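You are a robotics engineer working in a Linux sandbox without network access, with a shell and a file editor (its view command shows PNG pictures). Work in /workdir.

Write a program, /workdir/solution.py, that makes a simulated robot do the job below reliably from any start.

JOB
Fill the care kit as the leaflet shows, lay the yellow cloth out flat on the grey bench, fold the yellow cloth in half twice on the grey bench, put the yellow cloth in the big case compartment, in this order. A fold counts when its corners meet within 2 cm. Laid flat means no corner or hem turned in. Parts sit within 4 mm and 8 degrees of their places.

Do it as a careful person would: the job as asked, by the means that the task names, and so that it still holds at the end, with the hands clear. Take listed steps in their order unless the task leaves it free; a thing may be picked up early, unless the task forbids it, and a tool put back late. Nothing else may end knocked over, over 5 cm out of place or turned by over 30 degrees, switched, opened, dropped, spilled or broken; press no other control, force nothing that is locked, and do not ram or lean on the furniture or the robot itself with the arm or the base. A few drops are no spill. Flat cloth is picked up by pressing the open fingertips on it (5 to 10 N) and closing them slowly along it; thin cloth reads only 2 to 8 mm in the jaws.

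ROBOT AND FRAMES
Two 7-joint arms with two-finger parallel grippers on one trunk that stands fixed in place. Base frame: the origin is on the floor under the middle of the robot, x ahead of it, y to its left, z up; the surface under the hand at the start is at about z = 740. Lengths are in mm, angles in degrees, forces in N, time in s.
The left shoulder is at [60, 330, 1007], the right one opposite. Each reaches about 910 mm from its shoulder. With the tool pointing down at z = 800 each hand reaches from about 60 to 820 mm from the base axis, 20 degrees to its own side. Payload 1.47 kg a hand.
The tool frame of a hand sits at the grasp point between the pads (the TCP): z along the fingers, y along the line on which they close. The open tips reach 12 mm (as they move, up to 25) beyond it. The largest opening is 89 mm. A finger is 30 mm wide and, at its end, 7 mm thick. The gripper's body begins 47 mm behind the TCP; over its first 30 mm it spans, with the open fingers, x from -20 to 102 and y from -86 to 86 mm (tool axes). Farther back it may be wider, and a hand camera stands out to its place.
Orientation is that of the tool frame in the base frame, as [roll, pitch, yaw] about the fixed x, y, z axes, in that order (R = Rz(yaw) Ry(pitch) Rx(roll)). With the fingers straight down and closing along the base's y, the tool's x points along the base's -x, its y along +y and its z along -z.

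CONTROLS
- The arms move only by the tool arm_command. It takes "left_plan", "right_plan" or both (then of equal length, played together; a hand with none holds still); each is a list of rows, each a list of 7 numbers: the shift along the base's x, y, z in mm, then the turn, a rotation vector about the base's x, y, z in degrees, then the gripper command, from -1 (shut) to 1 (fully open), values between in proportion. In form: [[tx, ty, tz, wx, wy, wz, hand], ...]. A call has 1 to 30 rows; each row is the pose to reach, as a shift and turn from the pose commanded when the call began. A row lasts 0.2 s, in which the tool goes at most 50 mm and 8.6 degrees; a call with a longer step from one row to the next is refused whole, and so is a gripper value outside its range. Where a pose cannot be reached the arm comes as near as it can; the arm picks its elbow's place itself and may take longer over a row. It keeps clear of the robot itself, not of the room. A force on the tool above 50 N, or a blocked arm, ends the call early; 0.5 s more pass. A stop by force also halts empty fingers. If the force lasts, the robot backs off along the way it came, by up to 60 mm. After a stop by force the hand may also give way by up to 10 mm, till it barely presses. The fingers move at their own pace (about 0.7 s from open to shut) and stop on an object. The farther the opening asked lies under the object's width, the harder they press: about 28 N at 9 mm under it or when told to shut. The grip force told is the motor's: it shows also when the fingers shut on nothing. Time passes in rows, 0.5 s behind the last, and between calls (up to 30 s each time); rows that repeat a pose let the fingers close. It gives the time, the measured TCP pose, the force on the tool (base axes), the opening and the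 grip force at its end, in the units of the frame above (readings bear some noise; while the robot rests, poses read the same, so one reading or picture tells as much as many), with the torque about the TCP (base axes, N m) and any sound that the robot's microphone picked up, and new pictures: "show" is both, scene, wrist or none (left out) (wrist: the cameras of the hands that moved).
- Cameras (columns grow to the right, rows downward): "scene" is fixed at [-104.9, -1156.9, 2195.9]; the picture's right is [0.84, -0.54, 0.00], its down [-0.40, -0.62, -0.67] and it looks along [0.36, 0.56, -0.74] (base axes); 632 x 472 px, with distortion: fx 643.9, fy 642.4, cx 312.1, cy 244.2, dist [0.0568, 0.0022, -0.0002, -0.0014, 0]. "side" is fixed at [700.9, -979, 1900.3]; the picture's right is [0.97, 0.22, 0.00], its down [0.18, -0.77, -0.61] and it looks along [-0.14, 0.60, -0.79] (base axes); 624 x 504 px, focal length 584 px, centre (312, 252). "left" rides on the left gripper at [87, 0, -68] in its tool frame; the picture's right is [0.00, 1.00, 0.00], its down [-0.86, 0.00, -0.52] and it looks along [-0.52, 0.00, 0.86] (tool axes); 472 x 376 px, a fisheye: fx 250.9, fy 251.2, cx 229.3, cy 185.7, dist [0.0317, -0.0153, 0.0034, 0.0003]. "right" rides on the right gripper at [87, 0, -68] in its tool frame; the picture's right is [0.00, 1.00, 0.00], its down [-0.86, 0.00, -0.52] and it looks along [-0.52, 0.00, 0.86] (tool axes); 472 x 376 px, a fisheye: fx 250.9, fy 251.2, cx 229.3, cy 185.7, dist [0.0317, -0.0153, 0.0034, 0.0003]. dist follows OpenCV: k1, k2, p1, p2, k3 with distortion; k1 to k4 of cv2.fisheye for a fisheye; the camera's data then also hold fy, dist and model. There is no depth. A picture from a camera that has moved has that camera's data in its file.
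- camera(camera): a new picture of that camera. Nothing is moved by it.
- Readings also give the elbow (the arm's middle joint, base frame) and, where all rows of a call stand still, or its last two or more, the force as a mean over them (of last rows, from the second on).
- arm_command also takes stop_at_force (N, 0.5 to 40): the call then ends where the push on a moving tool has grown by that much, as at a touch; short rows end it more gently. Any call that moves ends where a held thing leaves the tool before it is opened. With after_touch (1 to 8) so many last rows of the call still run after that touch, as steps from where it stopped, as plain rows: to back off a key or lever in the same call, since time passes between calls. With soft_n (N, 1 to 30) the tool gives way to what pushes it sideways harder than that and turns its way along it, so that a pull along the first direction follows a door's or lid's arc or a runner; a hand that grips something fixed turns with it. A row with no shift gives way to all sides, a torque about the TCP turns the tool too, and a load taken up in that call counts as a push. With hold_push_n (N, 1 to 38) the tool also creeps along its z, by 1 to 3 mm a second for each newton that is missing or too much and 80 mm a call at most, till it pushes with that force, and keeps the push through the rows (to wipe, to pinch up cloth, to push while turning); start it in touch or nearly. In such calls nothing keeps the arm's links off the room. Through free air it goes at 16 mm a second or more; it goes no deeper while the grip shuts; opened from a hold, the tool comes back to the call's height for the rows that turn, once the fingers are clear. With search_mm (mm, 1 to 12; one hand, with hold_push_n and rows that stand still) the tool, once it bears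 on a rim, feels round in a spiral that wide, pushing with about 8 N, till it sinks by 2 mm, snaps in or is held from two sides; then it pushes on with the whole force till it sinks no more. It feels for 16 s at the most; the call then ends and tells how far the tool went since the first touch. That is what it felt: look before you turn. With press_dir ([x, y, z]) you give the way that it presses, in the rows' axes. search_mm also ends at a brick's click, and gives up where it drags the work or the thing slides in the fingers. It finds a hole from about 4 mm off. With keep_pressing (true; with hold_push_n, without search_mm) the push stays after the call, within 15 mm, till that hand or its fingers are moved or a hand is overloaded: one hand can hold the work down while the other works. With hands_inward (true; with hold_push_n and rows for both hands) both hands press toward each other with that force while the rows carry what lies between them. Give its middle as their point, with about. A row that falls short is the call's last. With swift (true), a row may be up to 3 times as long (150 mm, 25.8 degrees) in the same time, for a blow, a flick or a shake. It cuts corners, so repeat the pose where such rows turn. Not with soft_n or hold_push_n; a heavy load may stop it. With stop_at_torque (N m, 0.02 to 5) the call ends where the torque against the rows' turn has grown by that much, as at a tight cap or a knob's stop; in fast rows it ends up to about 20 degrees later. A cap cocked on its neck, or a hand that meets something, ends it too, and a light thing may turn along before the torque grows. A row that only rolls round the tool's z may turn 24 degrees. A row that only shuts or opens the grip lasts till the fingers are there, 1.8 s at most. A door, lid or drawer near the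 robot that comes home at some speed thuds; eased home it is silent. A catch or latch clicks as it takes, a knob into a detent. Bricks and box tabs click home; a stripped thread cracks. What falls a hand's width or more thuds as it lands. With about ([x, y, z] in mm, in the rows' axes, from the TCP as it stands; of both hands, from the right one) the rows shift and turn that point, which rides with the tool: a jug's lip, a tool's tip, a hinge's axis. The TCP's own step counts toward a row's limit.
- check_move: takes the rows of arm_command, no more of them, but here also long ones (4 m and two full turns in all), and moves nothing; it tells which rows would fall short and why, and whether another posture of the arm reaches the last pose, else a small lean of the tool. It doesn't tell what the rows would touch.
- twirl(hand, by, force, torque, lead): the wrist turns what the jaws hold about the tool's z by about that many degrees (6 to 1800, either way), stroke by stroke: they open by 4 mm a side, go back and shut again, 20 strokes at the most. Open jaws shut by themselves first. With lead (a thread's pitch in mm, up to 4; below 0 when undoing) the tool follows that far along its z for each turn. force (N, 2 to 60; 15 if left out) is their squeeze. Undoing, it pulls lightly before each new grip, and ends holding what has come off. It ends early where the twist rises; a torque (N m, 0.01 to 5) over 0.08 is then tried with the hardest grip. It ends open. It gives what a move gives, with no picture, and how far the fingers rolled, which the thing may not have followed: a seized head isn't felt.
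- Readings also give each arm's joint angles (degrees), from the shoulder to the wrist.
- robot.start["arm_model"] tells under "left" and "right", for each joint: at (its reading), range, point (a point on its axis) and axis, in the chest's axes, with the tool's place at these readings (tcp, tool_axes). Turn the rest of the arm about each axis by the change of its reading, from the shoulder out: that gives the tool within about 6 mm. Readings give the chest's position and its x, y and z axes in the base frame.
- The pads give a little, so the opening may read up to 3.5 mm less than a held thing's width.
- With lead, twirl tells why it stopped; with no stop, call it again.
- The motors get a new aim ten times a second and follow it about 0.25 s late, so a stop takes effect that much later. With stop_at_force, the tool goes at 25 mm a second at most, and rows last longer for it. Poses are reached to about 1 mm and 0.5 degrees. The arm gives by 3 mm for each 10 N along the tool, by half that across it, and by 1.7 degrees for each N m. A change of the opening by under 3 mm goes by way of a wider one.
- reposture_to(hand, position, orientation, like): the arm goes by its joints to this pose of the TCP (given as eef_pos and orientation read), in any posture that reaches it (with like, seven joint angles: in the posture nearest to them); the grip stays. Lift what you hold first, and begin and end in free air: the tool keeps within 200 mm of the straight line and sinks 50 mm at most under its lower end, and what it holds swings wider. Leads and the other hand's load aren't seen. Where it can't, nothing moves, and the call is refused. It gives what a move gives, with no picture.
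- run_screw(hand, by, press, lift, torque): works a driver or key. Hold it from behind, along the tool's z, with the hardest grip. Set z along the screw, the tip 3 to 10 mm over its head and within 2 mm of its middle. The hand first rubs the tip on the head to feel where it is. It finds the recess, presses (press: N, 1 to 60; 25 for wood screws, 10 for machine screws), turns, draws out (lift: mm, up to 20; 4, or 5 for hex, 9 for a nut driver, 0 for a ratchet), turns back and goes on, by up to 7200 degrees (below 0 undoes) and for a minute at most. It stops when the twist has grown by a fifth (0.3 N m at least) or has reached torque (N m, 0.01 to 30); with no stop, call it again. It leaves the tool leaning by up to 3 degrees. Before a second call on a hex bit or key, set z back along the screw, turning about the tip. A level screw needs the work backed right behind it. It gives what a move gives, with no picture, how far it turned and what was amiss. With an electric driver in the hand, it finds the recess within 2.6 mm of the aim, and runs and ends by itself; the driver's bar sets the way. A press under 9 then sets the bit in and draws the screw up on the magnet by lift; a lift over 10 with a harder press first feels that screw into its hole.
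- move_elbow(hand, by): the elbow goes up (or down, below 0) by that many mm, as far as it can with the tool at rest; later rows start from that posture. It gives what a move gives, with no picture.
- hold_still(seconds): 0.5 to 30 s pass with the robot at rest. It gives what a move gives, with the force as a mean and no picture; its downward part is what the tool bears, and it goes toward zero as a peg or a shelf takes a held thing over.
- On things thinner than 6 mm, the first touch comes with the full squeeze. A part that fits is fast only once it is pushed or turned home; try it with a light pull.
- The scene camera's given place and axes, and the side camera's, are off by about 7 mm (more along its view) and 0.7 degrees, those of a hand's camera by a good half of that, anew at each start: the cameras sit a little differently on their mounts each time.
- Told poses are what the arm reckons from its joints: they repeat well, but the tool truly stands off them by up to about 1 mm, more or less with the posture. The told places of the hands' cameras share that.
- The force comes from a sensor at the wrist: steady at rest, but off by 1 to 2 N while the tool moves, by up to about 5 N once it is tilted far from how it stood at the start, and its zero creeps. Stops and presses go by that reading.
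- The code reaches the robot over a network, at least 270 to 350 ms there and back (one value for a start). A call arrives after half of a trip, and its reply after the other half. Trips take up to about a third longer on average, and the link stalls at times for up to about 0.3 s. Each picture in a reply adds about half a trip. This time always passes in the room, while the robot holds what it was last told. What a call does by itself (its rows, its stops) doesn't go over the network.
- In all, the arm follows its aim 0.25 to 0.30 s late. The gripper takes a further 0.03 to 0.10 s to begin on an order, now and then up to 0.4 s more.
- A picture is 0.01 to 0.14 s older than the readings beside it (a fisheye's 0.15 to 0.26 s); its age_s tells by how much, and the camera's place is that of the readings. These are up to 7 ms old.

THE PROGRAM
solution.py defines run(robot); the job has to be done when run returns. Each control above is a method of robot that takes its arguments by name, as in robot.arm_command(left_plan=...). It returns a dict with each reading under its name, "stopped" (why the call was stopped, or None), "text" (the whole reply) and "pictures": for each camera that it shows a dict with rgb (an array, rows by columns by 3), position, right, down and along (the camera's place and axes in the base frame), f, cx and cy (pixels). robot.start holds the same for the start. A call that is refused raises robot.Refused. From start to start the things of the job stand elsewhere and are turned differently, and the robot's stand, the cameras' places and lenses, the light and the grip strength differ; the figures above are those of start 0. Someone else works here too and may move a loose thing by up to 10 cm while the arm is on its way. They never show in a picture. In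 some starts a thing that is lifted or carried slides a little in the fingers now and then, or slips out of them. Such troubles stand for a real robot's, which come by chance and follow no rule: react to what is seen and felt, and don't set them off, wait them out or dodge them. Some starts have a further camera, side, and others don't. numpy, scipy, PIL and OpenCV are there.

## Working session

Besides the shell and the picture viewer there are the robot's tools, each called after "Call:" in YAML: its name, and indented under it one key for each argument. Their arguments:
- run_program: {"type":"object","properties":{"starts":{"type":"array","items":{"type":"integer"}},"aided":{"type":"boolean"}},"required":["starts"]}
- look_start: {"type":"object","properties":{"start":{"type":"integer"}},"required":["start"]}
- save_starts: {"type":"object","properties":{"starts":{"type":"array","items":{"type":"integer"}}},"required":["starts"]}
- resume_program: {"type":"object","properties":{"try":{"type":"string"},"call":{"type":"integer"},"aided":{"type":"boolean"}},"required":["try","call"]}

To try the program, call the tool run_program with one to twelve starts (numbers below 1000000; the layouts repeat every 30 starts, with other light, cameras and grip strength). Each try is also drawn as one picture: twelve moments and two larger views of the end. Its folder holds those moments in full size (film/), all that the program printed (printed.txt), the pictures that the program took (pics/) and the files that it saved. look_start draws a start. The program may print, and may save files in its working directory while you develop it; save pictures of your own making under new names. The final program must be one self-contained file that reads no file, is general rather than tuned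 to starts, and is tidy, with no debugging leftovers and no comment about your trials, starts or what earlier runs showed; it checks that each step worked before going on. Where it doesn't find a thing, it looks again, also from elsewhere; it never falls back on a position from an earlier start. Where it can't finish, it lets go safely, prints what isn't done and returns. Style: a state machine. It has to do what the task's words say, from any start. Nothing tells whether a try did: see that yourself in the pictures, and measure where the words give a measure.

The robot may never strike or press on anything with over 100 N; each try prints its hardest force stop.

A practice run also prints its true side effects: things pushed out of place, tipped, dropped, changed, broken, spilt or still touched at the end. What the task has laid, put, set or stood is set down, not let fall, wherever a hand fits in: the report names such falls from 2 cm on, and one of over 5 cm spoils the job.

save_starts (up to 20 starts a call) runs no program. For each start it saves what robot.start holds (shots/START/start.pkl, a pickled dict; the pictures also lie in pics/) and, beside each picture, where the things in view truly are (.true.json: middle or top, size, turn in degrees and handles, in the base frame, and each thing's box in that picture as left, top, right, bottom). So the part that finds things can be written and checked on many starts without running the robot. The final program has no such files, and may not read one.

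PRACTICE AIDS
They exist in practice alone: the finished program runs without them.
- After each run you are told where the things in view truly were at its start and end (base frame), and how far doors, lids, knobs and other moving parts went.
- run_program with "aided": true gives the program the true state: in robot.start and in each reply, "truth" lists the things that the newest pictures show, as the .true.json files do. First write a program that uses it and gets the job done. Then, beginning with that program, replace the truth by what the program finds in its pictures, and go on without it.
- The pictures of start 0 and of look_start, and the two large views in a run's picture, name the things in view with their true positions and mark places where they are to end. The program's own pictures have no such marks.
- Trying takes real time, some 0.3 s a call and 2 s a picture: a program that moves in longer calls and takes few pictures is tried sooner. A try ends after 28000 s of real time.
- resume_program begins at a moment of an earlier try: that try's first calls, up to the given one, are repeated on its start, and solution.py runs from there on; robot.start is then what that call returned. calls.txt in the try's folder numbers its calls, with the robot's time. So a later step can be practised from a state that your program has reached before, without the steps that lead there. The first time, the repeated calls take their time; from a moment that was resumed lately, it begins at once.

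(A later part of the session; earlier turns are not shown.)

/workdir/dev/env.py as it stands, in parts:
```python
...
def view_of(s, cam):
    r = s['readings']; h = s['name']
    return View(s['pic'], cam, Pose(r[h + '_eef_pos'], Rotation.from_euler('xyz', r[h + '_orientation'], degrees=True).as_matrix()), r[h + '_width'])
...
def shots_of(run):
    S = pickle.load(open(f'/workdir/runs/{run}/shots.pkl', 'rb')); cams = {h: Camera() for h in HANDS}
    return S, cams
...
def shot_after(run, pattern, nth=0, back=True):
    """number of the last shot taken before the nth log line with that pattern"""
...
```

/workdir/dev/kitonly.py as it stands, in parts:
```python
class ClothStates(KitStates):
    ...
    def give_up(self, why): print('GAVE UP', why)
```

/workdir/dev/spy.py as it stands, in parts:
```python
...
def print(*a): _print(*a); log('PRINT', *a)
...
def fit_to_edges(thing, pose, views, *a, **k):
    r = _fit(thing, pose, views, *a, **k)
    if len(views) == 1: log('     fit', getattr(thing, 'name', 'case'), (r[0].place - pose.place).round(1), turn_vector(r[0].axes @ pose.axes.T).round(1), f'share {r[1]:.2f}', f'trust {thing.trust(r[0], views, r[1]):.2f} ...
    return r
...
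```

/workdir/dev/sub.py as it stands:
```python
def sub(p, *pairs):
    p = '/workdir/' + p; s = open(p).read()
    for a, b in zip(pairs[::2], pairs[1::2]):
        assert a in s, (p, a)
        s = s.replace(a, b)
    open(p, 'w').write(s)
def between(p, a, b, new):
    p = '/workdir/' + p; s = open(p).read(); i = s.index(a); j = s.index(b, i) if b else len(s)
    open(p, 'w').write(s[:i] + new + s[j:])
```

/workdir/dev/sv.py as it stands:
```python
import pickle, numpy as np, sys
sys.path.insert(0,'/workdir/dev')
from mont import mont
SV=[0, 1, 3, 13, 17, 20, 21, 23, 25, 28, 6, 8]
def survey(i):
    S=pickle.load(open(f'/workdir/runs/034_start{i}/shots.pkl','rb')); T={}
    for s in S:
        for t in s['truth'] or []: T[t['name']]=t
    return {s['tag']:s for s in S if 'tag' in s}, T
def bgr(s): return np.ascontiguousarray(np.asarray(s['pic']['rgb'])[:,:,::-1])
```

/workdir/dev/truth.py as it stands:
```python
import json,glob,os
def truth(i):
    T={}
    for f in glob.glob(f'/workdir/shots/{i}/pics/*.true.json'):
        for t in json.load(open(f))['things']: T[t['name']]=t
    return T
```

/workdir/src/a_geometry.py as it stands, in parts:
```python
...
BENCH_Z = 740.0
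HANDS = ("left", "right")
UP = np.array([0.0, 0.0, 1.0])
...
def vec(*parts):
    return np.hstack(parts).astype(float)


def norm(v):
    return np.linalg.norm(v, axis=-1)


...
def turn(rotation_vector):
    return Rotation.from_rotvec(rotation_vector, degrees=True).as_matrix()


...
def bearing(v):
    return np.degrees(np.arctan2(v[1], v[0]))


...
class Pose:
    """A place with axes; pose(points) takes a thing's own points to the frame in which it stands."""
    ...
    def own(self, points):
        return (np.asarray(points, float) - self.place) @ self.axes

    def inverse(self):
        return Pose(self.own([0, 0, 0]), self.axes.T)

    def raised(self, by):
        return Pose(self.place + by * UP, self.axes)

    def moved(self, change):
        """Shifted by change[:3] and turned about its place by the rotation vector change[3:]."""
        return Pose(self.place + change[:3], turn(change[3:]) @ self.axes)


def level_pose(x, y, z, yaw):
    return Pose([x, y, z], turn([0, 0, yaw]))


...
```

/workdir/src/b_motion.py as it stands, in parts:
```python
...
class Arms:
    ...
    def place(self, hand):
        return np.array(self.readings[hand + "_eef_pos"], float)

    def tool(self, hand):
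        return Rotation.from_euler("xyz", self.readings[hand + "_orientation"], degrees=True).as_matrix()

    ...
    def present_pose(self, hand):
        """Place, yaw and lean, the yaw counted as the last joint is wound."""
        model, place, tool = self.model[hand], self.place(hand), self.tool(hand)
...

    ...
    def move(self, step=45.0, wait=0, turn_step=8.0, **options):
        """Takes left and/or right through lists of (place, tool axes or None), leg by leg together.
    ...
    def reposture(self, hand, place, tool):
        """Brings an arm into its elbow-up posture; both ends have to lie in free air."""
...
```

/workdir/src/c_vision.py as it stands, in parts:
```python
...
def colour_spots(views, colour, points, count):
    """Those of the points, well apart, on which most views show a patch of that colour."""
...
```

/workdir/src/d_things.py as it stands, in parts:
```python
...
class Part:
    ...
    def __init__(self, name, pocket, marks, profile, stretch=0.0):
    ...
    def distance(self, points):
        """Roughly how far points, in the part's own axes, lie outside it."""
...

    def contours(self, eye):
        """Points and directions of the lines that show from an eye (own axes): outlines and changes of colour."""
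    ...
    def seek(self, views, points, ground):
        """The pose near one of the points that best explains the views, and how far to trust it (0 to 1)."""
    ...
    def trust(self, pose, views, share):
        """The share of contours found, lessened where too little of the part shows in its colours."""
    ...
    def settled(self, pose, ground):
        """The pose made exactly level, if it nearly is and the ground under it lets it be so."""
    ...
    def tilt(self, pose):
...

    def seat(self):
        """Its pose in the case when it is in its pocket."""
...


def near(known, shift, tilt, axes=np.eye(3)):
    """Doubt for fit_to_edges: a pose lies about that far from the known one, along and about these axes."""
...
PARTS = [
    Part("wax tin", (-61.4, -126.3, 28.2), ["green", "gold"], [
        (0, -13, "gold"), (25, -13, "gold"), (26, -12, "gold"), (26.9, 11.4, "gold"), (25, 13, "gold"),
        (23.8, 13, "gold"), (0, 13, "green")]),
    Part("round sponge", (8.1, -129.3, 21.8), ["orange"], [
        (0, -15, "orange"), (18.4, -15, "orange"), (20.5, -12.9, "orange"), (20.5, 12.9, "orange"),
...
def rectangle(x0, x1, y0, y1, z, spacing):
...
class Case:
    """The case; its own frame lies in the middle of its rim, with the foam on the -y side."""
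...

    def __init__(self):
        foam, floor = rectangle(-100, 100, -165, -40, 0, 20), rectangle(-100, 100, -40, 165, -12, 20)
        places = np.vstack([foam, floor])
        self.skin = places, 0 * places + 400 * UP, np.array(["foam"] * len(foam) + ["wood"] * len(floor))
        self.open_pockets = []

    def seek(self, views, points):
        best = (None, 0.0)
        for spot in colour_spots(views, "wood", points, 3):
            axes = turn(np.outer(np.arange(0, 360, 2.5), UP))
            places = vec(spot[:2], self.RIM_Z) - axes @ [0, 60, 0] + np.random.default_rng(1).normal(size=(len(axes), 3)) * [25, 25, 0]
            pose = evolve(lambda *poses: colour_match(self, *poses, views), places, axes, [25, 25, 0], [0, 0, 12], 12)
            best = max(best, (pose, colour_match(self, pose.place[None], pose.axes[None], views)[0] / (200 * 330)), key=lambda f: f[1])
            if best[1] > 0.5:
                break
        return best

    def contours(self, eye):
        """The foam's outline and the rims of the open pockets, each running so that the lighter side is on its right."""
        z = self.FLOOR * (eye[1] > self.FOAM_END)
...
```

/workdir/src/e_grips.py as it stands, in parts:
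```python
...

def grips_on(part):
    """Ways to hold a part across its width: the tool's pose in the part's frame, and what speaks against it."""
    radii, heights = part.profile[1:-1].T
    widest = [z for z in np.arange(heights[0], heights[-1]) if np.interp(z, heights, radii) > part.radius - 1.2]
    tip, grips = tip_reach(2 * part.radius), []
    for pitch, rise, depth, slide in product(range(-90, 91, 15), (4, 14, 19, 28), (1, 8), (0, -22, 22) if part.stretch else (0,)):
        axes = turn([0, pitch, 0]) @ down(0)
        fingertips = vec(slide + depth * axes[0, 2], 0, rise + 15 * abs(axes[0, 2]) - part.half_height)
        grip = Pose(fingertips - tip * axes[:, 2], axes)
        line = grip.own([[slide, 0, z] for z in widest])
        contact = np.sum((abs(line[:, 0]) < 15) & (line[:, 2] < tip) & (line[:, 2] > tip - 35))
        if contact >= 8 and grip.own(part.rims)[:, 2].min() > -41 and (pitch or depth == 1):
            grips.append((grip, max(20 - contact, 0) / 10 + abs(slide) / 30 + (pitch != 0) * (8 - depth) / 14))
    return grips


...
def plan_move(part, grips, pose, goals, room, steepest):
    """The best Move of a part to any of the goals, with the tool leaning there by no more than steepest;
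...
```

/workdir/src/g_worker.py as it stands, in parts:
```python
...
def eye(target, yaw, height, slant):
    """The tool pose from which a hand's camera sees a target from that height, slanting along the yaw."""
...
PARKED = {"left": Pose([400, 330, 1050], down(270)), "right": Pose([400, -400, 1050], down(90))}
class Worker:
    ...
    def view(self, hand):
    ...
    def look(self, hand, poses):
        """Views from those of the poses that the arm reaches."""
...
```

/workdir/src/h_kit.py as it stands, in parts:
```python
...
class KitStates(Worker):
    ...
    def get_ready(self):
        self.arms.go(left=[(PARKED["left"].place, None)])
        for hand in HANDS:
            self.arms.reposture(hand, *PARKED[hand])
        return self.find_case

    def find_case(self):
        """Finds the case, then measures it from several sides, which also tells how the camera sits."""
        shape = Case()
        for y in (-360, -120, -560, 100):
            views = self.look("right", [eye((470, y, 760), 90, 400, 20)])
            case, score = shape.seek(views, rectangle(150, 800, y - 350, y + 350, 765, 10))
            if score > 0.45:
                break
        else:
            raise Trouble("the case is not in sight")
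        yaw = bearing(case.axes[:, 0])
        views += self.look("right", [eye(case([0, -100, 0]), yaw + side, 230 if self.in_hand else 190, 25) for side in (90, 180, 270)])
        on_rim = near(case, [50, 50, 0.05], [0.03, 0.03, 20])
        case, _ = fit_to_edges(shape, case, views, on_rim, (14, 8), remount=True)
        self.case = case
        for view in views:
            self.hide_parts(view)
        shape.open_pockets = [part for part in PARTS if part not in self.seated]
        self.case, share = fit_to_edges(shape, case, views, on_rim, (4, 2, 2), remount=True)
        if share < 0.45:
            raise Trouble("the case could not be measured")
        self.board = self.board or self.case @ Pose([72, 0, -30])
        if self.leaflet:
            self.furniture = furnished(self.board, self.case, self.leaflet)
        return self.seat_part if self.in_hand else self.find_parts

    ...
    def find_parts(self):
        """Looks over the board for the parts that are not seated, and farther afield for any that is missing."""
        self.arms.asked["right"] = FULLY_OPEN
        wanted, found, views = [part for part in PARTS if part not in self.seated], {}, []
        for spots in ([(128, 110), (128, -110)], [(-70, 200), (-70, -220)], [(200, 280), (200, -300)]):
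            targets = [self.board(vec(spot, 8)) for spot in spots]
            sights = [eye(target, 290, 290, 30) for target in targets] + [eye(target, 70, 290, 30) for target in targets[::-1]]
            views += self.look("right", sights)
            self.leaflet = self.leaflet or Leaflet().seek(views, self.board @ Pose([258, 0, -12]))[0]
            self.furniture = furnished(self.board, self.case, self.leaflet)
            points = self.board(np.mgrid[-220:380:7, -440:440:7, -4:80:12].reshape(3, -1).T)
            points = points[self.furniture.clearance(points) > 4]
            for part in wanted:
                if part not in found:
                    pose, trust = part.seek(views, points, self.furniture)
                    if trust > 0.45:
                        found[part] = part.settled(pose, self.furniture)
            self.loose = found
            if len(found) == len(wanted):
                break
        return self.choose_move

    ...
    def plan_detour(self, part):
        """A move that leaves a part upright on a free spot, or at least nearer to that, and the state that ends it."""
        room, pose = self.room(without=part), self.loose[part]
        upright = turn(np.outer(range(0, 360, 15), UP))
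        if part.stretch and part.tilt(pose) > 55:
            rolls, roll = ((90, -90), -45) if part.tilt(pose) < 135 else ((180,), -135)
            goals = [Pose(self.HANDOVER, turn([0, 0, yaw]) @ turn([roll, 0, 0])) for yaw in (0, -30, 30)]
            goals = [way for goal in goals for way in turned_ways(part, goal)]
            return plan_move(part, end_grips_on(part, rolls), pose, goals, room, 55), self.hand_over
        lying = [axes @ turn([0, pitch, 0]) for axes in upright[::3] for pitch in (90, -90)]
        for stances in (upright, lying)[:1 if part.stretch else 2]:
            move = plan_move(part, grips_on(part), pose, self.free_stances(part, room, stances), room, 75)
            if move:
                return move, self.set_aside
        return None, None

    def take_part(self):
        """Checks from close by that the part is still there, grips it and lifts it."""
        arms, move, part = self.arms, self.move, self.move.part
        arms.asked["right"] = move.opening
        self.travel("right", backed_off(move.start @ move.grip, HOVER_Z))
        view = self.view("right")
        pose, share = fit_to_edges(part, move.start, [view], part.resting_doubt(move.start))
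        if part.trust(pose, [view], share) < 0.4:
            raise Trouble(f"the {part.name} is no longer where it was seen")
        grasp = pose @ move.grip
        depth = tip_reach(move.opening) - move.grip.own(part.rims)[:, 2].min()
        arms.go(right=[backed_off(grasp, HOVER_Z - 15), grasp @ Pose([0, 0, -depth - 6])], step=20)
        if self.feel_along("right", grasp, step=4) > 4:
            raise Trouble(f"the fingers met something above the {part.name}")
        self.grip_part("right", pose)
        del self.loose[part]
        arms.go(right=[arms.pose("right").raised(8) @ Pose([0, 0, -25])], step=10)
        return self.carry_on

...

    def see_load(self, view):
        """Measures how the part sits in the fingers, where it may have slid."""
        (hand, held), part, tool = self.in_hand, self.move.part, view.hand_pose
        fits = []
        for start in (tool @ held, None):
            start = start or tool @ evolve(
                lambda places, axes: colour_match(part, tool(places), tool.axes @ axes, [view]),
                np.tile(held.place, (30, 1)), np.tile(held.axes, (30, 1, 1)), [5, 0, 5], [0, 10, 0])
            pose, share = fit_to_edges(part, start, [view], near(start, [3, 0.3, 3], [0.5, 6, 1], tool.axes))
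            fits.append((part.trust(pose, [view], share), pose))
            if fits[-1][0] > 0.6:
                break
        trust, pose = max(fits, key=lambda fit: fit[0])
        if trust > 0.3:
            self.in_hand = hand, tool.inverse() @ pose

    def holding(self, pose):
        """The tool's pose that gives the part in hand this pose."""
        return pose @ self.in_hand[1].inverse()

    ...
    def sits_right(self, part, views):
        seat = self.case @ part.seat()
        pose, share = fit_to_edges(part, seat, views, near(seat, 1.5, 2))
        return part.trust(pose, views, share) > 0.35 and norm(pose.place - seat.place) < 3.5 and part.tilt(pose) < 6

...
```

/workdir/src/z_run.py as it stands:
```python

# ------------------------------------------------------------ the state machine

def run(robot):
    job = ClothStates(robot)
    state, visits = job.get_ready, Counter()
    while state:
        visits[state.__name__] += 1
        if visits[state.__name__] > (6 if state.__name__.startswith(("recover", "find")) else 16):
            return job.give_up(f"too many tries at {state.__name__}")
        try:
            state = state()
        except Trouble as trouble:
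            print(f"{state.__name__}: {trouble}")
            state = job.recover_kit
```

```bash
cd /workdir; python3 - <<'EOF'
exec(open('/workdir/dev/sub.py').read())
between('src/h_kit.py','    def see_load(self, view):','    def holding(','''    def see_load(self, view):
        """Measures how the part sits in the fingers, where it may have slid or swung."""
        (hand, held), part, tool = self.in_hand, self.move.part, view.hand_pose
        fits = []
        for sag, pitch, handicap in ((0, 0, 0), (4, 0, 0.1), (8, 0, 0.15), (3, 12, 0.15), (3, -12, 0.15)):
            start = (tool @ held.moved(vec(0, 0, 0, 0, pitch, 0))).raised(-sag)
            pose, share = fit_to_edges(part, start, [view], near(start, [3, 0.3, 2], [0.5, 6, 1], tool.axes))
            fits.append((share - handicap, pose))
        share, pose = max(fits, key=lambda fit: fit[0])
        if share > 0.3:
            self.in_hand = hand, tool.inverse() @ pose

''')
sub('src/h_kit.py',
"if part.trust(pose, [view], share) < 0.4:","if share < 0.42:",
"return part.trust(pose, views, share) > 0.35 and norm(pose.place - seat.place) < 3.5 and part.tilt(pose) < 6",
"return share > 0.38 and norm(pose.place - seat.place) < 5.5 and part.tilt(pose) < 7",
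"case, score = shape.seek(views, rectangle(150, 800, y - 350, y + 350, 765, 10))",
"case, score = shape.seek(views, rectangle(150, 800, y - 350, y + 350, 765, 10), self.case)",
"np.mgrid[-220:380:7, -440:440:7, -4:80:12]","np.mgrid[-220:380:7, -420:380:7, -4:80:12]",
'''                    if trust > 0.45:
                        found[part] = part.settled(pose, self.furniture)
            self.loose = found
            if len(found) == len(wanted):
                break''','''                    if trust > 0.48:
                        found[part] = part.settled(pose, self.furniture)
                    elif self.sits_right(part, views):
                        self.seated.append(part)
            self.loose, wanted = found, [part for part in wanted if part not in self.seated]
            if len(found) == len(wanted):
                break''',
'''            sights = [eye(target, 290, 290, 30) for target in targets] + [eye(target, 70, 290, 30) for target in targets[::-1]]
            views += self.look("right", sights)''','''            sights = [eye(target, 290, 290, 30) for target in targets] + [eye(target, 70, 290, 30) for target in targets[::-1]]
            views += self.look("right", sights if self.arms.present_pose("right")[3] > 180 else sights[::-1])''',
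'''        for hand in HANDS:
            arms.move(**{hand: [arms.pose(hand).raised(max(BENCH_Z + 220 - arms.place(hand)[2], 0))]})
            arms.reposture(hand, *PARKED[hand])''','''        for hand in HANDS:
            if norm(arms.place(hand) - PARKED[hand].place) > 20:
                arms.move(**{hand: [arms.pose(hand).raised(max(BENCH_Z + 220 - arms.place(hand)[2], 0))]})
                arms.reposture(hand, *PARKED[hand])''',
"plan_move(part, grips_on(part), pose, self.free","plan_move(part, grips_on(part, -1 if part.tilt(pose) > 130 else 1), pose, self.free")
sub('src/e_grips.py',
'''def grips_on(part):
    """Ways to hold a part across its width: the tool's pose in the part's frame, and what speaks against it."""''',
'''def grips_on(part, side=1):
    """Ways to hold a part across its width, from its top's side (1) or its bottom's (-1):
    the tool's pose in the part's frame, and what speaks against it."""''',
"        grip = Pose(fingertips - tip * axes[:, 2], axes)","        grip = Pose(axes=np.diag([1, side, side])) @ Pose(fingertips - tip * axes[:, 2], axes)")
sub('src/d_things.py',
'''    def seek(self, views, points):
        best = (None, 0.0)
        for spot in colour_spots(views, "wood", points, 3):
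            axes = turn(np.outer(np.arange(0, 360, 2.5), UP))''',
'''    def seek(self, views, points, before):
        """The pose near one of the points that best explains the views, turned about as it was before, and its score."""
        best = (None, 0.0)
        for spot in colour_spots(views, "wood", points, 3):
            axes = turn(np.outer(np.linspace(-1, 1, 144), UP) * (30 if before else 180)) @ (before or Pose()).axes''',
"            if best[1] > 0.5:\n                break\n        return best\n\n    def contours(self, eye):\n        \"\"\"The foam","            if best[1] > 0.45:\n                break\n        return best\n\n    def contours(self, eye):\n        \"\"\"The foam")
sub('src/h_kit.py',"if score > 0.45:","if score > (0.3 if self.seated else 0.45):")
open('/workdir/src/z_run.py','w').write('''

# ------------------------------------------------------------ the state machine

def run(robot):
    job = ClothStates(robot)
    state, visits, troubles = job.get_ready, Counter(), Counter()
    while state:
        visits[state.__name__] += 1
        if visits[state.__name__] > 20 or max(troubles.values(), default=0) >= 4:
            return job.give_up(state.__name__)
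        try:
            state = state()
        except Trouble as trouble:
            print(f"{state.__name__}: {trouble}")
            troubles[str(trouble)] += 1
            state = job.recover_kit
''')
EOF
./mk kitonly; OMP_NUM_THREADS=1 python3 dev/mock2.py 0 3 6; cat > /tmp/t5.py <<'EOF'
exec(open('/workdir/dev/env.py').read())
for run,pat,C in (('035_start2','could not be measured',level_pose(493,-350,782,0)),('035_start3','> find_case',level_pose(343,-250,782,0)),('035_start13','> find_case',level_pose(340,-349,782,0)),('035_start7','> find_case',level_pose(343,-250,782,0))):
    S,cams=shots_of(run); view_of(S[4],cams['right']); k=shot_after(run,pat,-1)-3; v=view_of(S[k],cams['right'])
    p,s=Case().seek([v],rectangle(150,800,-710,-10,765,10),C); print(run,v.hand_pose.place,p.place-C.place,bearing(p.axes[:,0]),s)
EOF
python3 /tmp/t5.py
```

```text
0 rows 1317 cpu 2 KIT DONE hand_over hand_over
3 rows 1208 cpu 5 check_kit: the right hand fell short | KIT DONE set_aside set_aside
6 rows 809 cpu 2 KIT DONE 
035_start2 [ 470.3 -372.6 1076.3] [18.5 -9.5  0. ] 0.3582860244756 0.6487205560480601
035_start3 [ 469.8 -372.  1076.3] [ 15.99 -22.58   0.  ] 3.252256792109197 0.526431951244037
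035_start13 [ 469.8 -372.3 1076.2] [17.63 -3.79  0.  ] 4.41986023462491 0.6512582411224337
035_start7 [ 470.4 -372.4 1077.1] [13.82  9.74  0.  ] 4.315858981761039 0.5342481131949814
```

```bash
cd /workdir; python3 - <<'EOF'
exec(open('/workdir/dev/sub.py').read())
between('src/d_things.py','    def __init__(self):\n        foam, floor','    def seek(self, views, points, before)','''    def __init__(self, filled=()):
        foam, floor = rectangle(-100, 100, -165, -40, 0, 14), rectangle(-100, 100, -40, 165, -12, 14)
        for part in filled:
            foam = foam[part.distance(part.seat().own(foam)) > 2]
        places = np.vstack([foam, floor])
        self.skin = places, 0 * places + UP / len(places), np.array(["foam"] * len(foam) + ["wood"] * len(floor))
        self.open_pockets = []

''')
sub('src/d_things.py',"views)[0] / (200 * 330)), key","views)[0] / len(views)), key")
sub('src/h_kit.py',"        shape = Case()\n        for y","        shape = Case(self.seated)\n        for y",
'''        on_rim = near''','''        case, _ = shape.seek(views, case(rectangle(-60, 60, 0, 120, -17, 10)), case)
        on_rim = near''')
EOF
cat > /tmp/t5.py <<'EOF'
exec(open('/workdir/dev/env.py').read())
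for run,pat,C,n in (('035_start3','> find_case',level_pose(343,-250,782,0),-1),('035_start13','> find_case',level_pose(340,-349,782,0),-1),('035_start7','> find_case',level_pose(343,-250,782,0),-1),('035_start7','> find_case',level_pose(343,-250,782,0),0),('035_start2','> find_case',level_pose(493,-350,782,0),0),('035_start0','> find_case',level_pose(343,-400,782,0),0)):
    S,cams=shots_of(run); view_of(S[4],cams['right']); k=shot_after(run,pat,n)-3; V=[view_of(S[k+j],cams['right']) for j in range(4)]
    sh=Case(PARTS if n else ()); t=time.time()
    p,s=sh.seek(V[:1],rectangle(150,800,-710,-10,765,10),C if n else None); print(run,p.place-C.place,round(bearing(p.axes[:,0]),1),round(s,2),end=' ')
    p,s=sh.seek(V,p(rectangle(-60, 60, 0, 120, -17, 10)),p); print(p.place-C.place,round(bearing(p.axes[:,0]),1),round(s,2),round(time.time()-t,1))
EOF
OMP_NUM_THREADS=1 python3 /tmp/t5.py; ./mk kitonly
```

```text
035_start3 [ 4.57 -1.46  0.  ] -1.1 0.59 [ 2.49 -1.92  0.  ] -0.3 0.51 0.4
035_start13 [ 1.37 -2.33  0.  ] -0.7 0.75 [ 3.65 -1.19  0.  ] 0.1 0.56 0.3
035_start7 [ 1.62 11.66  0.  ] -0.6 0.59 [2.37 2.3  0.  ] -2.1 0.49 0.3
035_start7 [ 8.05 10.66  0.  ] -0.8 0.72 [6.42 2.34 0.  ] -0.0 0.67 0.5
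035_start2 [ 8.37 -6.85  0.  ] -0.1 0.88 [ 5.   -2.52  0.  ] -1.7 0.64 0.4
035_start0 [ 9.54 -4.45  0.  ] -1.1 0.85 [16.31 -1.92  0.  ] 1.5 0.65 0.4
```

```bash
cd /workdir; python3 - <<'EOF'
exec(open('/workdir/dev/sub.py').read())
sub('src/h_kit.py','''        case, _ = shape.seek(views, case(rectangle(-60, 60, 0, 120, -17, 10)), case)
''','',"if score > (0.3 if self.seated else 0.45):","if score > 0.45:")
EOF
./mk kitonly; OMP_NUM_THREADS=1 python3 dev/mock2.py 6
```

```text
6 rows 809 cpu 3 KIT DONE 
```

Call:
run_program:
  starts: [0,1,15,18,20,23,21,8,17,28,25,10]
  aided: true

```text
start 0: the program ran to its end; ended at 341 s after 153 calls; force stops 0; side effects: none; picture: runs/036_start0/film.png
truly, at the start (base frame, mm): wax tin middle [499.0, -196.0, 760.0], turned 71.0 degrees; round sponge middle [502.0, -603.0, 761.0], turned -96.0 degrees; oil bottle middle [573.0, -247.0, 790.0], turned 93.0 degrees; grease tub middle [509.0, -367.0, 770.0], turned 22.0 degrees; paint bottle middle [597.0, -495.0, 777.0], turned 13.0 degrees; saddle brush middle [669.0, -324.0, 756.0], turned -92.0 degrees; yellow cloth middle [426.0, 172.0, 757.0], its own corners [[300.0, 163.0, 742.0], [402.0, 167.0, 741.0], [568.0, 227.0, 741.0], [397.0, 110.0, 741.0]], 26% lying open; grey bench top [585.0, -200.0, 740.0], turned -90.0 degrees; big case compartment top [343.0, -337.0, 757.0], turned -90.0 degrees; care kit work board middle [415.0, -400.0, 746.0], turned -90.0 degrees; care kit case middle [343.0, -400.0, 767.0], turned -90.0 degrees
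truly, at the end (base frame, mm): wax tin middle [281.0, -528.0, 783.0], turned -6.0 degrees; round sponge middle [351.0, -530.0, 785.0], turned -42.0 degrees; oil bottle middle [411.0, -530.0, 808.0], turned 160.0 degrees; grease tub middle [375.0, -469.0, 788.0], turned 71.0 degrees; paint bottle middle [422.0, -472.0, 795.0], turned 10.0 degrees; saddle brush middle [296.0, -466.0, 786.0], turned -180.0 degrees; yellow cloth middle [426.0, 172.0, 757.0], its own corners [[300.0, 163.0, 742.0], [402.0, 167.0, 741.0], [568.0, 227.0, 741.0], [397.0, 110.0, 741.0]], 26% lying open; grey bench top [585.0, -200.0, 740.0], turned -90.0 degrees; big case compartment top [343.0, -337.0, 757.0], turned -90.0 degrees; care kit case middle [343.0, -400.0, 767.0], turned -90.0 degrees; care kit work board middle [415.0, -400.0, 746.0], turned -90.0 degrees
KIT DONE

start 1: the program ran to its end; ended at 240 s after 117 calls; force stops 0; side effects: none; picture: runs/036_start1/film.png
truly, at the start (base frame, mm): wax tin middle [666.0, -120.0, 765.0], turned 135.0 degrees; round sponge middle [628.0, -496.0, 763.0], turned -73.0 degrees; oil bottle middle [732.0, -401.0, 773.0], turned 121.0 degrees; grease tub middle [589.0, -260.0, 770.0], turned -153.0 degrees; paint bottle middle [686.0, -326.0, 777.0], turned -105.0 degrees; saddle brush middle [673.0, -247.0, 768.0], turned 124.0 degrees; yellow cloth middle [558.0, 264.0, 755.0], its own corners [[452.0, 201.0, 741.0], [540.0, 260.0, 741.0], [669.0, 381.0, 741.0], [609.0, 181.0, 741.0]], 27% lying open; grey bench top [685.0, -100.0, 740.0], turned -90.0 degrees; big case compartment top [443.0, -237.0, 757.0], turned -90.0 degrees; care kit case middle [443.0, -300.0, 767.0], turned -90.0 degrees
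truly, at the end (base frame, mm): wax tin middle [381.0, -426.0, 783.0], turned -109.0 degrees; round sponge middle [451.0, -430.0, 785.0], turned -19.0 degrees; oil bottle middle [511.0, -430.0, 808.0], turned -112.0 degrees; grease tub middle [475.0, -368.0, 788.0], turned -152.0 degrees; paint bottle middle [522.0, -372.0, 795.0], turned 28.0 degrees; saddle brush middle [396.0, -366.0, 786.0], turned 180.0 degrees; yellow cloth middle [558.0, 264.0, 755.0], its own corners [[452.0, 201.0, 741.0], [540.0, 260.0, 741.0], [669.0, 381.0, 741.0], [609.0, 181.0, 741.0]], 27% lying open; grey bench top [685.0, -100.0, 740.0], turned -90.0 degrees; big case compartment top [443.0, -237.0, 757.0], turned -90.0 degrees; care kit case middle [443.0, -300.0, 767.0], turned -90.0 degrees; care kit work board middle [515.0, -300.0, 746.0], turned -90.0 degrees; care kit leaflet middle [840.0, -307.0, 873.0], turned -89.0 degrees
KIT DONE

start 15: the program ran to its end; ended at 302 s after 145 calls; force stops 0; side effects: none; picture: runs/036_start15/film.png
truly, at the start (base frame, mm): wax tin middle [648.0, -136.0, 753.0], turned 67.0 degrees; round sponge middle [663.0, -469.0, 767.0], turned 135.0 degrees; oil bottle middle [594.0, -528.0, 790.0], turned -20.0 degrees; grease tub middle [687.0, -566.0, 758.0], turned 1.0 degrees; paint bottle middle [695.0, -403.0, 777.0], turned 61.0 degrees; saddle brush middle [644.0, -306.0, 768.0], turned 167.0 degrees; yellow cloth middle [590.0, 276.0, 756.0], its own corners [[471.0, 251.0, 741.0], [564.0, 263.0, 741.0], [694.0, 371.0, 741.0], [620.0, 192.0, 741.0]], 24% lying open; grey bench top [685.0, -150.0, 740.0], turned -90.0 degrees; big case compartment top [443.0, -287.0, 757.0], turned -90.0 degrees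; care kit case middle [443.0, -350.0, 767.0], turned -90.0 degrees
truly, at the end (base frame, mm): wax tin middle [382.0, -478.0, 783.0], turned -135.0 degrees; round sponge middle [451.0, -480.0, 785.0], turned 9.0 degrees; oil bottle middle [511.0, -480.0, 808.0], turned 63.0 degrees; grease tub middle [472.0, -418.0, 788.0], turned 40.0 degrees; paint bottle middle [522.0, -422.0, 795.0], turned 85.0 degrees; saddle brush middle [397.0, -416.0, 786.0], turned 180.0 degrees; yellow cloth middle [590.0, 276.0, 756.0], its own corners [[471.0, 251.0, 741.0], [564.0, 263.0, 741.0], [694.0, 371.0, 741.0], [620.0, 192.0, 741.0]], 24% lying open; grey bench top [685.0, -150.0, 740.0], turned -90.0 degrees; big case compartment top [443.0, -287.0, 757.0], turned -90.0 degrees; care kit case middle [443.0, -350.0, 767.0], turned -90.0 degrees; care kit work board middle [515.0, -350.0, 746.0], turned -90.0 degrees
take_part: the wax tin is no longer where it was seen
take_part: the fingers met something above the wax tin
KIT DONE

start 18: the program ran to its end; ended at 631 s after 262 calls; force stops 0; side effects: none; picture: runs/036_start18/film.png
truly, at the start (base frame, mm): wax tin middle [565.0, -125.0, 765.0], turned -90.0 degrees; round sponge middle [577.0, -224.0, 767.0], turned 101.0 degrees; oil bottle middle [634.0, -204.0, 790.0], turned 20.0 degrees; grease tub middle [609.0, -473.0, 758.0], turned -83.0 degrees; paint bottle middle [594.0, -21.0, 752.0], turned -3.0 degrees; saddle brush middle [572.0, -315.0, 768.0], turned -180.0 degrees; yellow cloth middle [480.0, 348.0, 760.0], its own corners [[379.0, 286.0, 741.0], [464.0, 339.0, 741.0], [580.0, 461.0, 741.0], [465.0, 305.0, 760.0]], 23% lying open; grey bench top [635.0,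 -50.0, 740.0], turned -90.0 degrees; big case compartment top [393.0, -187.0, 757.0], turned -90.0 degrees
truly, at the end (base frame, mm): wax tin middle [325.0, -376.0, 783.0], turned 88.0 degrees; round sponge middle [396.0, -380.0, 785.0], turned 66.0 degrees; oil bottle middle [455.0, -381.0, 808.0], turned 87.0 degrees; grease tub middle [419.0, -318.0, 788.0], turned -94.0 degrees; paint bottle middle [464.0, -322.0, 795.0], turned -54.0 degrees; saddle brush middle [340.0, -316.0, 786.0], turned -180.0 degrees; yellow cloth middle [480.0, 348.0, 760.0], its own corners [[379.0, 286.0, 741.0], [464.0, 339.0, 741.0], [580.0, 461.0, 741.0], [465.0, 305.0, 760.0]], 23% lying open; grey bench top [635.0, -50.0, 740.0], turned -90.0 degrees; big case compartment top [387.0, -188.0, 757.0], turned -90.0 degrees; care kit leaflet middle [814.0, -221.0, 873.0], turned -83.0 degrees; care kit work board middle [465.0, -250.0, 746.0], turned -90.0 degrees; care kit case middle [387.0, -251.0, 767.0], turned -90.0 degrees
take_part: the fingers met something above the wax tin
find_case: the case could not be measured
choose_move: the wax tin is not in sight
choose_move: the wax tin is not in sight
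choose_move: the wax tin is not in sight
choose_move: the wax tin is not in sight
GAVE UP recover_kit

start 20: the program ran to its end; ended at 356 s after 167 calls; force stops 0; side effects: none; picture: runs/036_start20/film.png
truly, at the start (base frame, mm): wax tin middle [551.0, -145.0, 765.0], turned 41.0 degrees; round sponge middle [648.0, -159.0, 767.0], turned -23.0 degrees; oil bottle middle [708.0, -380.0, 755.0], turned -99.0 degrees; grease tub middle [550.0, -290.0, 770.0], turned -90.0 degrees; paint bottle middle [590.0, -379.0, 777.0], turned 33.0 degrees; saddle brush middle [634.0, -475.0, 755.0], turned 179.0 degrees; yellow cloth middle [576.0, 307.0, 758.0], its own corners [[466.0, 282.0, 741.0], [554.0, 315.0, 741.0], [694.0, 396.0, 741.0], [618.0, 220.0, 741.0]], 26% lying open; grey bench top [635.0, -50.0, 740.0], turned -90.0 degrees; big case compartment top [393.0, -187.0, 757.0], turned -90.0 degrees; care kit case middle [393.0, -250.0, 767.0], turned -90.0 degrees
truly, at the end (base frame, mm): wax tin middle [330.0, -376.0, 783.0], turned 6.0 degrees; round sponge middle [401.0, -380.0, 785.0], turned 15.0 degrees; oil bottle middle [461.0, -380.0, 808.0], turned -53.0 degrees; grease tub middle [425.0, -318.0, 788.0], turned -52.0 degrees; paint bottle middle [473.0, -323.0, 795.0], turned 166.0 degrees; saddle brush middle [346.0, -316.0, 786.0], turned 0.0 degrees; yellow cloth middle [576.0, 307.0, 758.0], its own corners [[466.0, 282.0, 741.0], [554.0, 315.0, 741.0], [694.0, 396.0, 741.0], [618.0, 220.0, 741.0]], 26% lying open; grey bench top [635.0, -50.0, 740.0], turned -90.0 degrees; big case compartment top [393.0, -187.0, 757.0], turned -90.0 degrees; care kit case middle [393.0, -250.0, 767.0], turned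 -90.0 degrees; care kit work board middle [465.0, -250.0, 746.0], turned -90.0 degrees
take_part: the fingers did not close on the round sponge
KIT DONE

start 23: the program ran to its end; ended at 368 s after 176 calls; force stops 0; side effects: none; picture: runs/036_start23/film.png
truly, at the start (base frame, mm): wax tin middle [593.0, -128.0, 765.0], turned -11.0 degrees; round sponge middle [639.0, -399.0, 767.0], turned -136.0 degrees; oil bottle middle [633.0, -472.0, 778.0], turned 104.0 degrees; grease tub middle [584.0, -292.0, 770.0], turned 70.0 degrees; paint bottle middle [546.0, -466.0, 752.0], turned 2.0 degrees; saddle brush middle [695.0, -293.0, 755.0], turned -73.0 degrees; yellow cloth middle [495.0, 354.0, 758.0], its own corners [[384.0, 356.0, 741.0], [470.0, 332.0, 741.0], [641.0, 418.0, 741.0], [455.0, 268.0, 741.0]], 29% lying open; grey bench top [635.0, -50.0, 740.0], turned -90.0 degrees; big case compartment top [393.0, -187.0, 757.0], turned -90.0 degrees
truly, at the end (base frame, mm): wax tin middle [331.0, -377.0, 783.0], turned -45.0 degrees; round sponge middle [402.0, -379.0, 785.0], turned -56.0 degrees; oil bottle middle [461.0, -380.0, 808.0], turned 137.0 degrees; grease tub middle [424.0, -319.0, 788.0], turned 162.0 degrees; paint bottle middle [472.0, -322.0, 795.0], turned 85.0 degrees; saddle brush middle [347.0, -316.0, 786.0], turned 180.0 degrees; yellow cloth middle [495.0, 354.0, 758.0], its own corners [[384.0, 356.0, 741.0], [470.0, 332.0, 741.0], [641.0, 418.0, 741.0], [455.0, 268.0, 741.0]], 29% lying open; grey bench top [635.0, -50.0, 740.0], turned -90.0 degrees; big case compartment top [393.0, -187.0, 757.0], turned -90.0 degrees; care kit case middle [393.0, -250.0, 767.0], turned -90.0 degrees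; care kit work board middle [465.0, -250.0, 746.0], turned -90.0 degrees
hand_over: stopped in row 8 (right hand): the held thing left the tool; the commanded pose is now the measured one
KIT DONE

start 21: the program ran to its end; ended at 235 s after 115 calls; force stops 0; side effects: none; picture: runs/036_start21/film.png
truly, at the start (base frame, mm): wax tin middle [565.0, -175.0, 765.0], turned -90.0 degrees; round sponge middle [544.0, -83.0, 755.0], turned 103.0 degrees; oil bottle middle [633.0, -537.0, 755.0], turned -174.0 degrees; grease tub middle [542.0, -468.0, 770.0], turned 81.0 degrees; paint bottle middle [630.0, -166.0, 777.0], turned -107.0 degrees; saddle brush middle [577.0, -234.0, 768.0], turned 179.0 degrees; yellow cloth middle [513.0, 282.0, 760.0], its own corners [[418.0, 224.0, 741.0], [502.0, 265.0, 740.0], [571.0, 411.0, 741.0], [509.0, 238.0, 750.0]], 18% lying open; grey bench top [635.0, -100.0, 740.0], turned -90.0 degrees; big case compartment top [393.0, -237.0, 757.0], turned -90.0 degrees; care kit case middle [393.0, -300.0, 767.0], turned -90.0 degrees; care kit work board middle [465.0, -300.0, 746.0], turned -90.0 degrees
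truly, at the end (base frame, mm): wax tin middle [330.0, -426.0, 783.0], turned 179.0 degrees; round sponge middle [400.0, -429.0, 785.0], turned -17.0 degrees; oil bottle middle [461.0, -430.0, 808.0], turned -1.0 degrees; grease tub middle [425.0, -368.0, 788.0], turned 59.0 degrees; paint bottle middle [472.0, -372.0, 795.0], turned -106.0 degrees; saddle brush middle [346.0, -366.0, 786.0], turned 180.0 degrees; yellow cloth middle [513.0, 282.0, 760.0], its own corners [[418.0, 224.0, 741.0], [502.0, 265.0, 740.0], [571.0, 411.0, 741.0], [509.0, 238.0, 750.0]], 18% lying open; grey bench top [635.0, -100.0, 740.0], turned -90.0 degrees; big case compartment top [393.0, -237.0, 757.0], turned -90.0 degrees; care kit case middle [393.0, -300.0, 767.0], turned -90.0 degrees; care kit work board middle [465.0, -300.0, 746.0], turned -90.0 degrees
KIT DONE

start 8: the program ran to its end; ended at 196 s after 102 calls; force stops 0; side effects: none; picture: runs/036_start8/film.png
truly, at the start (base frame, mm): wax tin middle [686.0, -68.0, 765.0], turned -92.0 degrees; round sponge middle [600.0, -298.0, 767.0], turned 11.0 degrees; oil bottle middle [624.0, -371.0, 790.0], turned 21.0 degrees; grease tub middle [631.0, 6.0, 763.0], turned -131.0 degrees; paint bottle middle [706.0, -410.0, 765.0], turned 83.0 degrees; saddle brush middle [673.0, -200.0, 768.0], turned -90.0 degrees; yellow cloth middle [552.0, 353.0, 755.0], its own corners [[439.0, 361.0, 741.0], [529.0, 346.0, 741.0], [670.0, 416.0, 741.0], [541.0, 265.0, 741.0]], 26% lying open; grey bench top [685.0, 0.0, 740.0], turned -90.0 degrees; big case compartment top [443.0, -137.0, 757.0], turned -90.0 degrees
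truly, at the end (base frame, mm): wax tin middle [381.0, -326.0, 783.0], turned -172.0 degrees; round sponge middle [450.0, -329.0, 785.0], turned 3.0 degrees; oil bottle middle [511.0, -330.0, 808.0], turned 55.0 degrees; grease tub middle [475.0, -267.0, 788.0], turned 135.0 degrees; paint bottle middle [523.0, -272.0, 795.0], turned -143.0 degrees; saddle brush middle [396.0, -266.0, 786.0], turned 0.0 degrees; yellow cloth middle [552.0, 353.0, 755.0], its own corners [[439.0, 361.0, 741.0], [529.0, 346.0, 741.0], [670.0, 416.0, 741.0], [541.0, 265.0, 741.0]], 26% lying open; grey bench top [685.0, 0.0, 740.0], turned -90.0 degrees; big case compartment top [443.0, -137.0, 757.0], turned -90.0 degrees; care kit case middle [443.0, -200.0, 767.0], turned -90.0 degrees; care kit work board middle [515.0, -200.0, 746.0], turned -90.0 degrees
KIT DONE

start 17: the program ran to its end; ended at 565 s after 266 calls; force stops 0; side effects: none; picture: runs/036_start17/film.png
truly, at the start (base frame, mm): wax tin middle [674.0, -247.0, 765.0], turned -115.0 degrees; round sponge middle [605.0, -153.0, 763.0], turned 177.0 degrees; oil bottle middle [743.0, -454.0, 755.0], turned 88.0 degrees; grease tub middle [617.0, -456.0, 770.0], turned -174.0 degrees; paint bottle middle [713.0, -516.0, 765.0], turned 32.0 degrees; saddle brush middle [673.0, -350.0, 768.0], turned -90.0 degrees; yellow cloth middle [568.0, 320.0, 757.0], its own corners [[445.0, 306.0, 742.0], [544.0, 290.0, 741.0], [659.0, 425.0, 741.0], [560.0, 258.0, 741.0]], 25% lying open; grey bench top [685.0, -150.0, 740.0], turned -90.0 degrees; big case compartment top [443.0, -287.0, 757.0], turned -90.0 degrees; care kit case middle [443.0, -350.0, 767.0], turned -90.0 degrees; care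 kit work board middle [515.0, -350.0, 746.0], turned -90.0 degrees; care kit leaflet middle [869.0, -337.0, 873.0], turned -84.0 degrees
truly, at the end (base frame, mm): wax tin middle [380.0, -475.0, 783.0], turned -69.0 degrees; round sponge middle [450.0, -480.0, 785.0], turned -161.0 degrees; oil bottle middle [510.0, -480.0, 808.0], turned 96.0 degrees; grease tub middle [474.0, -418.0, 788.0], turned 172.0 degrees; paint bottle middle [522.0, -422.0, 795.0], turned 180.0 degrees; saddle brush middle [397.0, -416.0, 786.0], turned -180.0 degrees; yellow cloth middle [568.0, 320.0, 757.0], its own corners [[445.0, 306.0, 742.0], [544.0, 290.0, 741.0], [659.0, 425.0, 741.0], [560.0, 258.0, 741.0]], 25% lying open; grey bench top [685.0, -150.0, 740.0], turned -90.0 degrees; big case compartment top [443.0, -286.0, 757.0], turned -90.0 degrees; care kit case middle [443.0, -349.0, 767.0], turned -90.0 degrees; care kit work board middle [515.0, -350.0, 746.0], turned -90.0 degrees
seat_part: stopped in row 12 (right hand): the held thing left the tool; the commanded pose is now the measured one
set_aside: stopped in row 8 (right hand): the held thing left the tool; the commanded pose is now the measured one
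set_aside: the right hand fell short
recover_kit: the right hand fell short
seat_part: stopped in row 19 (right hand): the held thing left the tool; the commanded pose is now the measured one
KIT DONE

start 28: the program ran to its end; ended at 453 s after 209 calls; force stops 0; side effects: none; picture: runs/036_start28/film.png
truly, at the start (base frame, mm): wax tin middle [562.0, -142.0, 759.0], turned -173.0 degrees; round sponge middle [602.0, -478.0, 767.0], turned -128.0 degrees; oil bottle middle [666.0, -449.0, 778.0], turned 90.0 degrees; grease tub middle [594.0, -577.0, 758.0], turned -177.0 degrees; paint bottle middle [623.0, -216.0, 777.0], turned -176.0 degrees; saddle brush middle [573.0, -285.0, 768.0], turned 143.0 degrees; yellow cloth middle [508.0, 189.0, 762.0], its own corners [[404.0, 135.0, 741.0], [491.0, 179.0, 741.0], [611.0, 309.0, 741.0], [506.0, 127.0, 748.0]], 25% lying open; grey bench top [635.0, -150.0, 740.0], turned -90.0 degrees; big case compartment top [393.0, -287.0, 757.0], turned -90.0 degrees; care kit case middle [393.0, -350.0, 767.0], turned -90.0 degrees
truly, at the end (base frame, mm): wax tin middle [323.0, -475.0, 783.0], turned 132.0 degrees; round sponge middle [393.0, -476.0, 785.0], turned -162.0 degrees; oil bottle middle [453.0, -475.0, 808.0], turned 16.0 degrees; grease tub middle [416.0, -414.0, 788.0], turned 173.0 degrees; paint bottle middle [463.0, -417.0, 795.0], turned -30.0 degrees; saddle brush middle [338.0, -413.0, 786.0], turned -179.0 degrees; yellow cloth middle [508.0, 189.0, 762.0], its own corners [[404.0, 135.0, 741.0], [491.0, 179.0, 741.0], [611.0, 309.0, 741.0], [506.0, 127.0, 748.0]], 25% lying open; grey bench top [635.0, -150.0, 740.0], turned -90.0 degrees; big case compartment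 top [381.0, -283.0, 757.0], turned -89.0 degrees; care kit case middle [382.0, -346.0, 767.0], turned -89.0 degrees; care kit work board middle [465.0, -350.0, 746.0], turned -90.0 degrees
seat_part: stopped in row 10 (right hand): the held thing left the tool; the commanded pose is now the measured one
seat_part: the right hand fell short
recover_kit: the right hand fell short
seat_part: stopped in row 22 (right hand): the held thing left the tool; the commanded pose is now the measured one
KIT DONE

start 25: the program ran to its end; ended at 271 s after 133 calls; force stops 0; side effects: none; picture: runs/036_start25/film.png
truly, at the start (base frame, mm): wax tin middle [499.0, -96.0, 765.0], turned -166.0 degrees; round sponge middle [505.0, -210.0, 767.0], turned -90.0 degrees; oil bottle middle [576.0, -479.0, 778.0], turned -178.0 degrees; grease tub middle [585.0, -157.0, 770.0], turned 63.0 degrees; paint bottle middle [506.0, -463.0, 752.0], turned 174.0 degrees; saddle brush middle [621.0, -265.0, 756.0], turned -85.0 degrees; yellow cloth middle [459.0, 304.0, 759.0], its own corners [[354.0, 242.0, 741.0], [439.0, 294.0, 741.0], [529.0, 440.0, 741.0], [490.0, 216.0, 741.0]], 29% lying open; grey bench top [585.0, -50.0, 740.0], turned -90.0 degrees; big case compartment top [343.0, -187.0, 757.0], turned -90.0 degrees; care kit work board middle [415.0, -250.0, 746.0], turned -90.0 degrees; care kit case middle [343.0, -250.0, 767.0], turned -90.0 degrees; care kit leaflet middle [758.0, -267.0, 873.0], turned -92.0 degrees
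truly, at the end (base frame, mm): wax tin middle [280.0, -377.0, 783.0], turned -133.0 degrees; round sponge middle [351.0, -380.0, 785.0], turned -41.0 degrees; oil bottle middle [411.0, -380.0, 808.0], turned -96.0 degrees; grease tub middle [372.0, -318.0, 788.0], turned 8.0 degrees; paint bottle middle [421.0, -323.0, 795.0], turned 167.0 degrees; saddle brush middle [296.0, -316.0, 786.0], turned 180.0 degrees; yellow cloth middle [459.0, 304.0, 759.0], its own corners [[354.0, 242.0, 741.0], [439.0, 294.0, 741.0], [529.0, 440.0, 741.0], [490.0, 216.0, 741.0]], 29% lying open; grey bench top [585.0, -50.0, 740.0], turned -90.0 degrees; big case compartment top [343.0, -187.0, 757.0], turned -90.0 degrees; care kit case middle [343.0, -250.0, 767.0], turned -90.0 degrees; care kit work board middle [415.0, -250.0, 746.0], turned -90.0 degrees; care kit leaflet middle [758.0, -267.0, 873.0], turned -92.0 degrees
take_part: the fingers met something above the saddle brush
KIT DONE

start 10: the program ran to its end; ended at 201 s after 102 calls; force stops 0; side effects: none; picture: runs/036_start10/film.png
truly, at the start (base frame, mm): wax tin middle [615.0, -125.0, 765.0], turned -90.0 degrees; round sponge middle [606.0, -307.0, 767.0], turned -127.0 degrees; oil bottle middle [698.0, -165.0, 790.0], turned -48.0 degrees; grease tub middle [649.0, -45.0, 758.0], turned -24.0 degrees; paint bottle middle [615.0, -400.0, 777.0], turned 165.0 degrees; saddle brush middle [673.0, -250.0, 768.0], turned -90.0 degrees; yellow cloth middle [592.0, 375.0, 759.0], its own corners [[476.0, 339.0, 741.0], [569.0, 355.0, 741.0], [711.0, 487.0, 743.0], [573.0, 340.0, 752.0]], 22% lying open; grey bench top [685.0, -50.0, 740.0], turned -90.0 degrees; big case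 compartment top [443.0, -187.0, 757.0], turned -90.0 degrees; care kit case middle [443.0, -250.0, 767.0], turned -90.0 degrees
truly, at the end (base frame, mm): wax tin middle [381.0, -378.0, 783.0], turned -23.0 degrees; round sponge middle [451.0, -380.0, 785.0], turned -151.0 degrees; oil bottle middle [511.0, -380.0, 808.0], turned 17.0 degrees; grease tub middle [474.0, -318.0, 788.0], turned -171.0 degrees; paint bottle middle [522.0, -322.0, 795.0], turned -54.0 degrees; saddle brush middle [397.0, -315.0, 786.0], turned 0.0 degrees; yellow cloth middle [592.0, 375.0, 759.0], its own corners [[476.0, 339.0, 741.0], [569.0, 355.0, 741.0], [711.0, 487.0, 743.0], [573.0, 340.0, 752.0]], 22% lying open; grey bench top [685.0, -50.0, 740.0], turned -90.0 degrees; big case compartment top [443.0, -187.0, 757.0], turned -90.0 degrees; care kit case middle [443.0, -250.0, 767.0], turned -90.0 degrees; care kit work board middle [515.0, -250.0, 746.0], turned -90.0 degrees
KIT DONE
```

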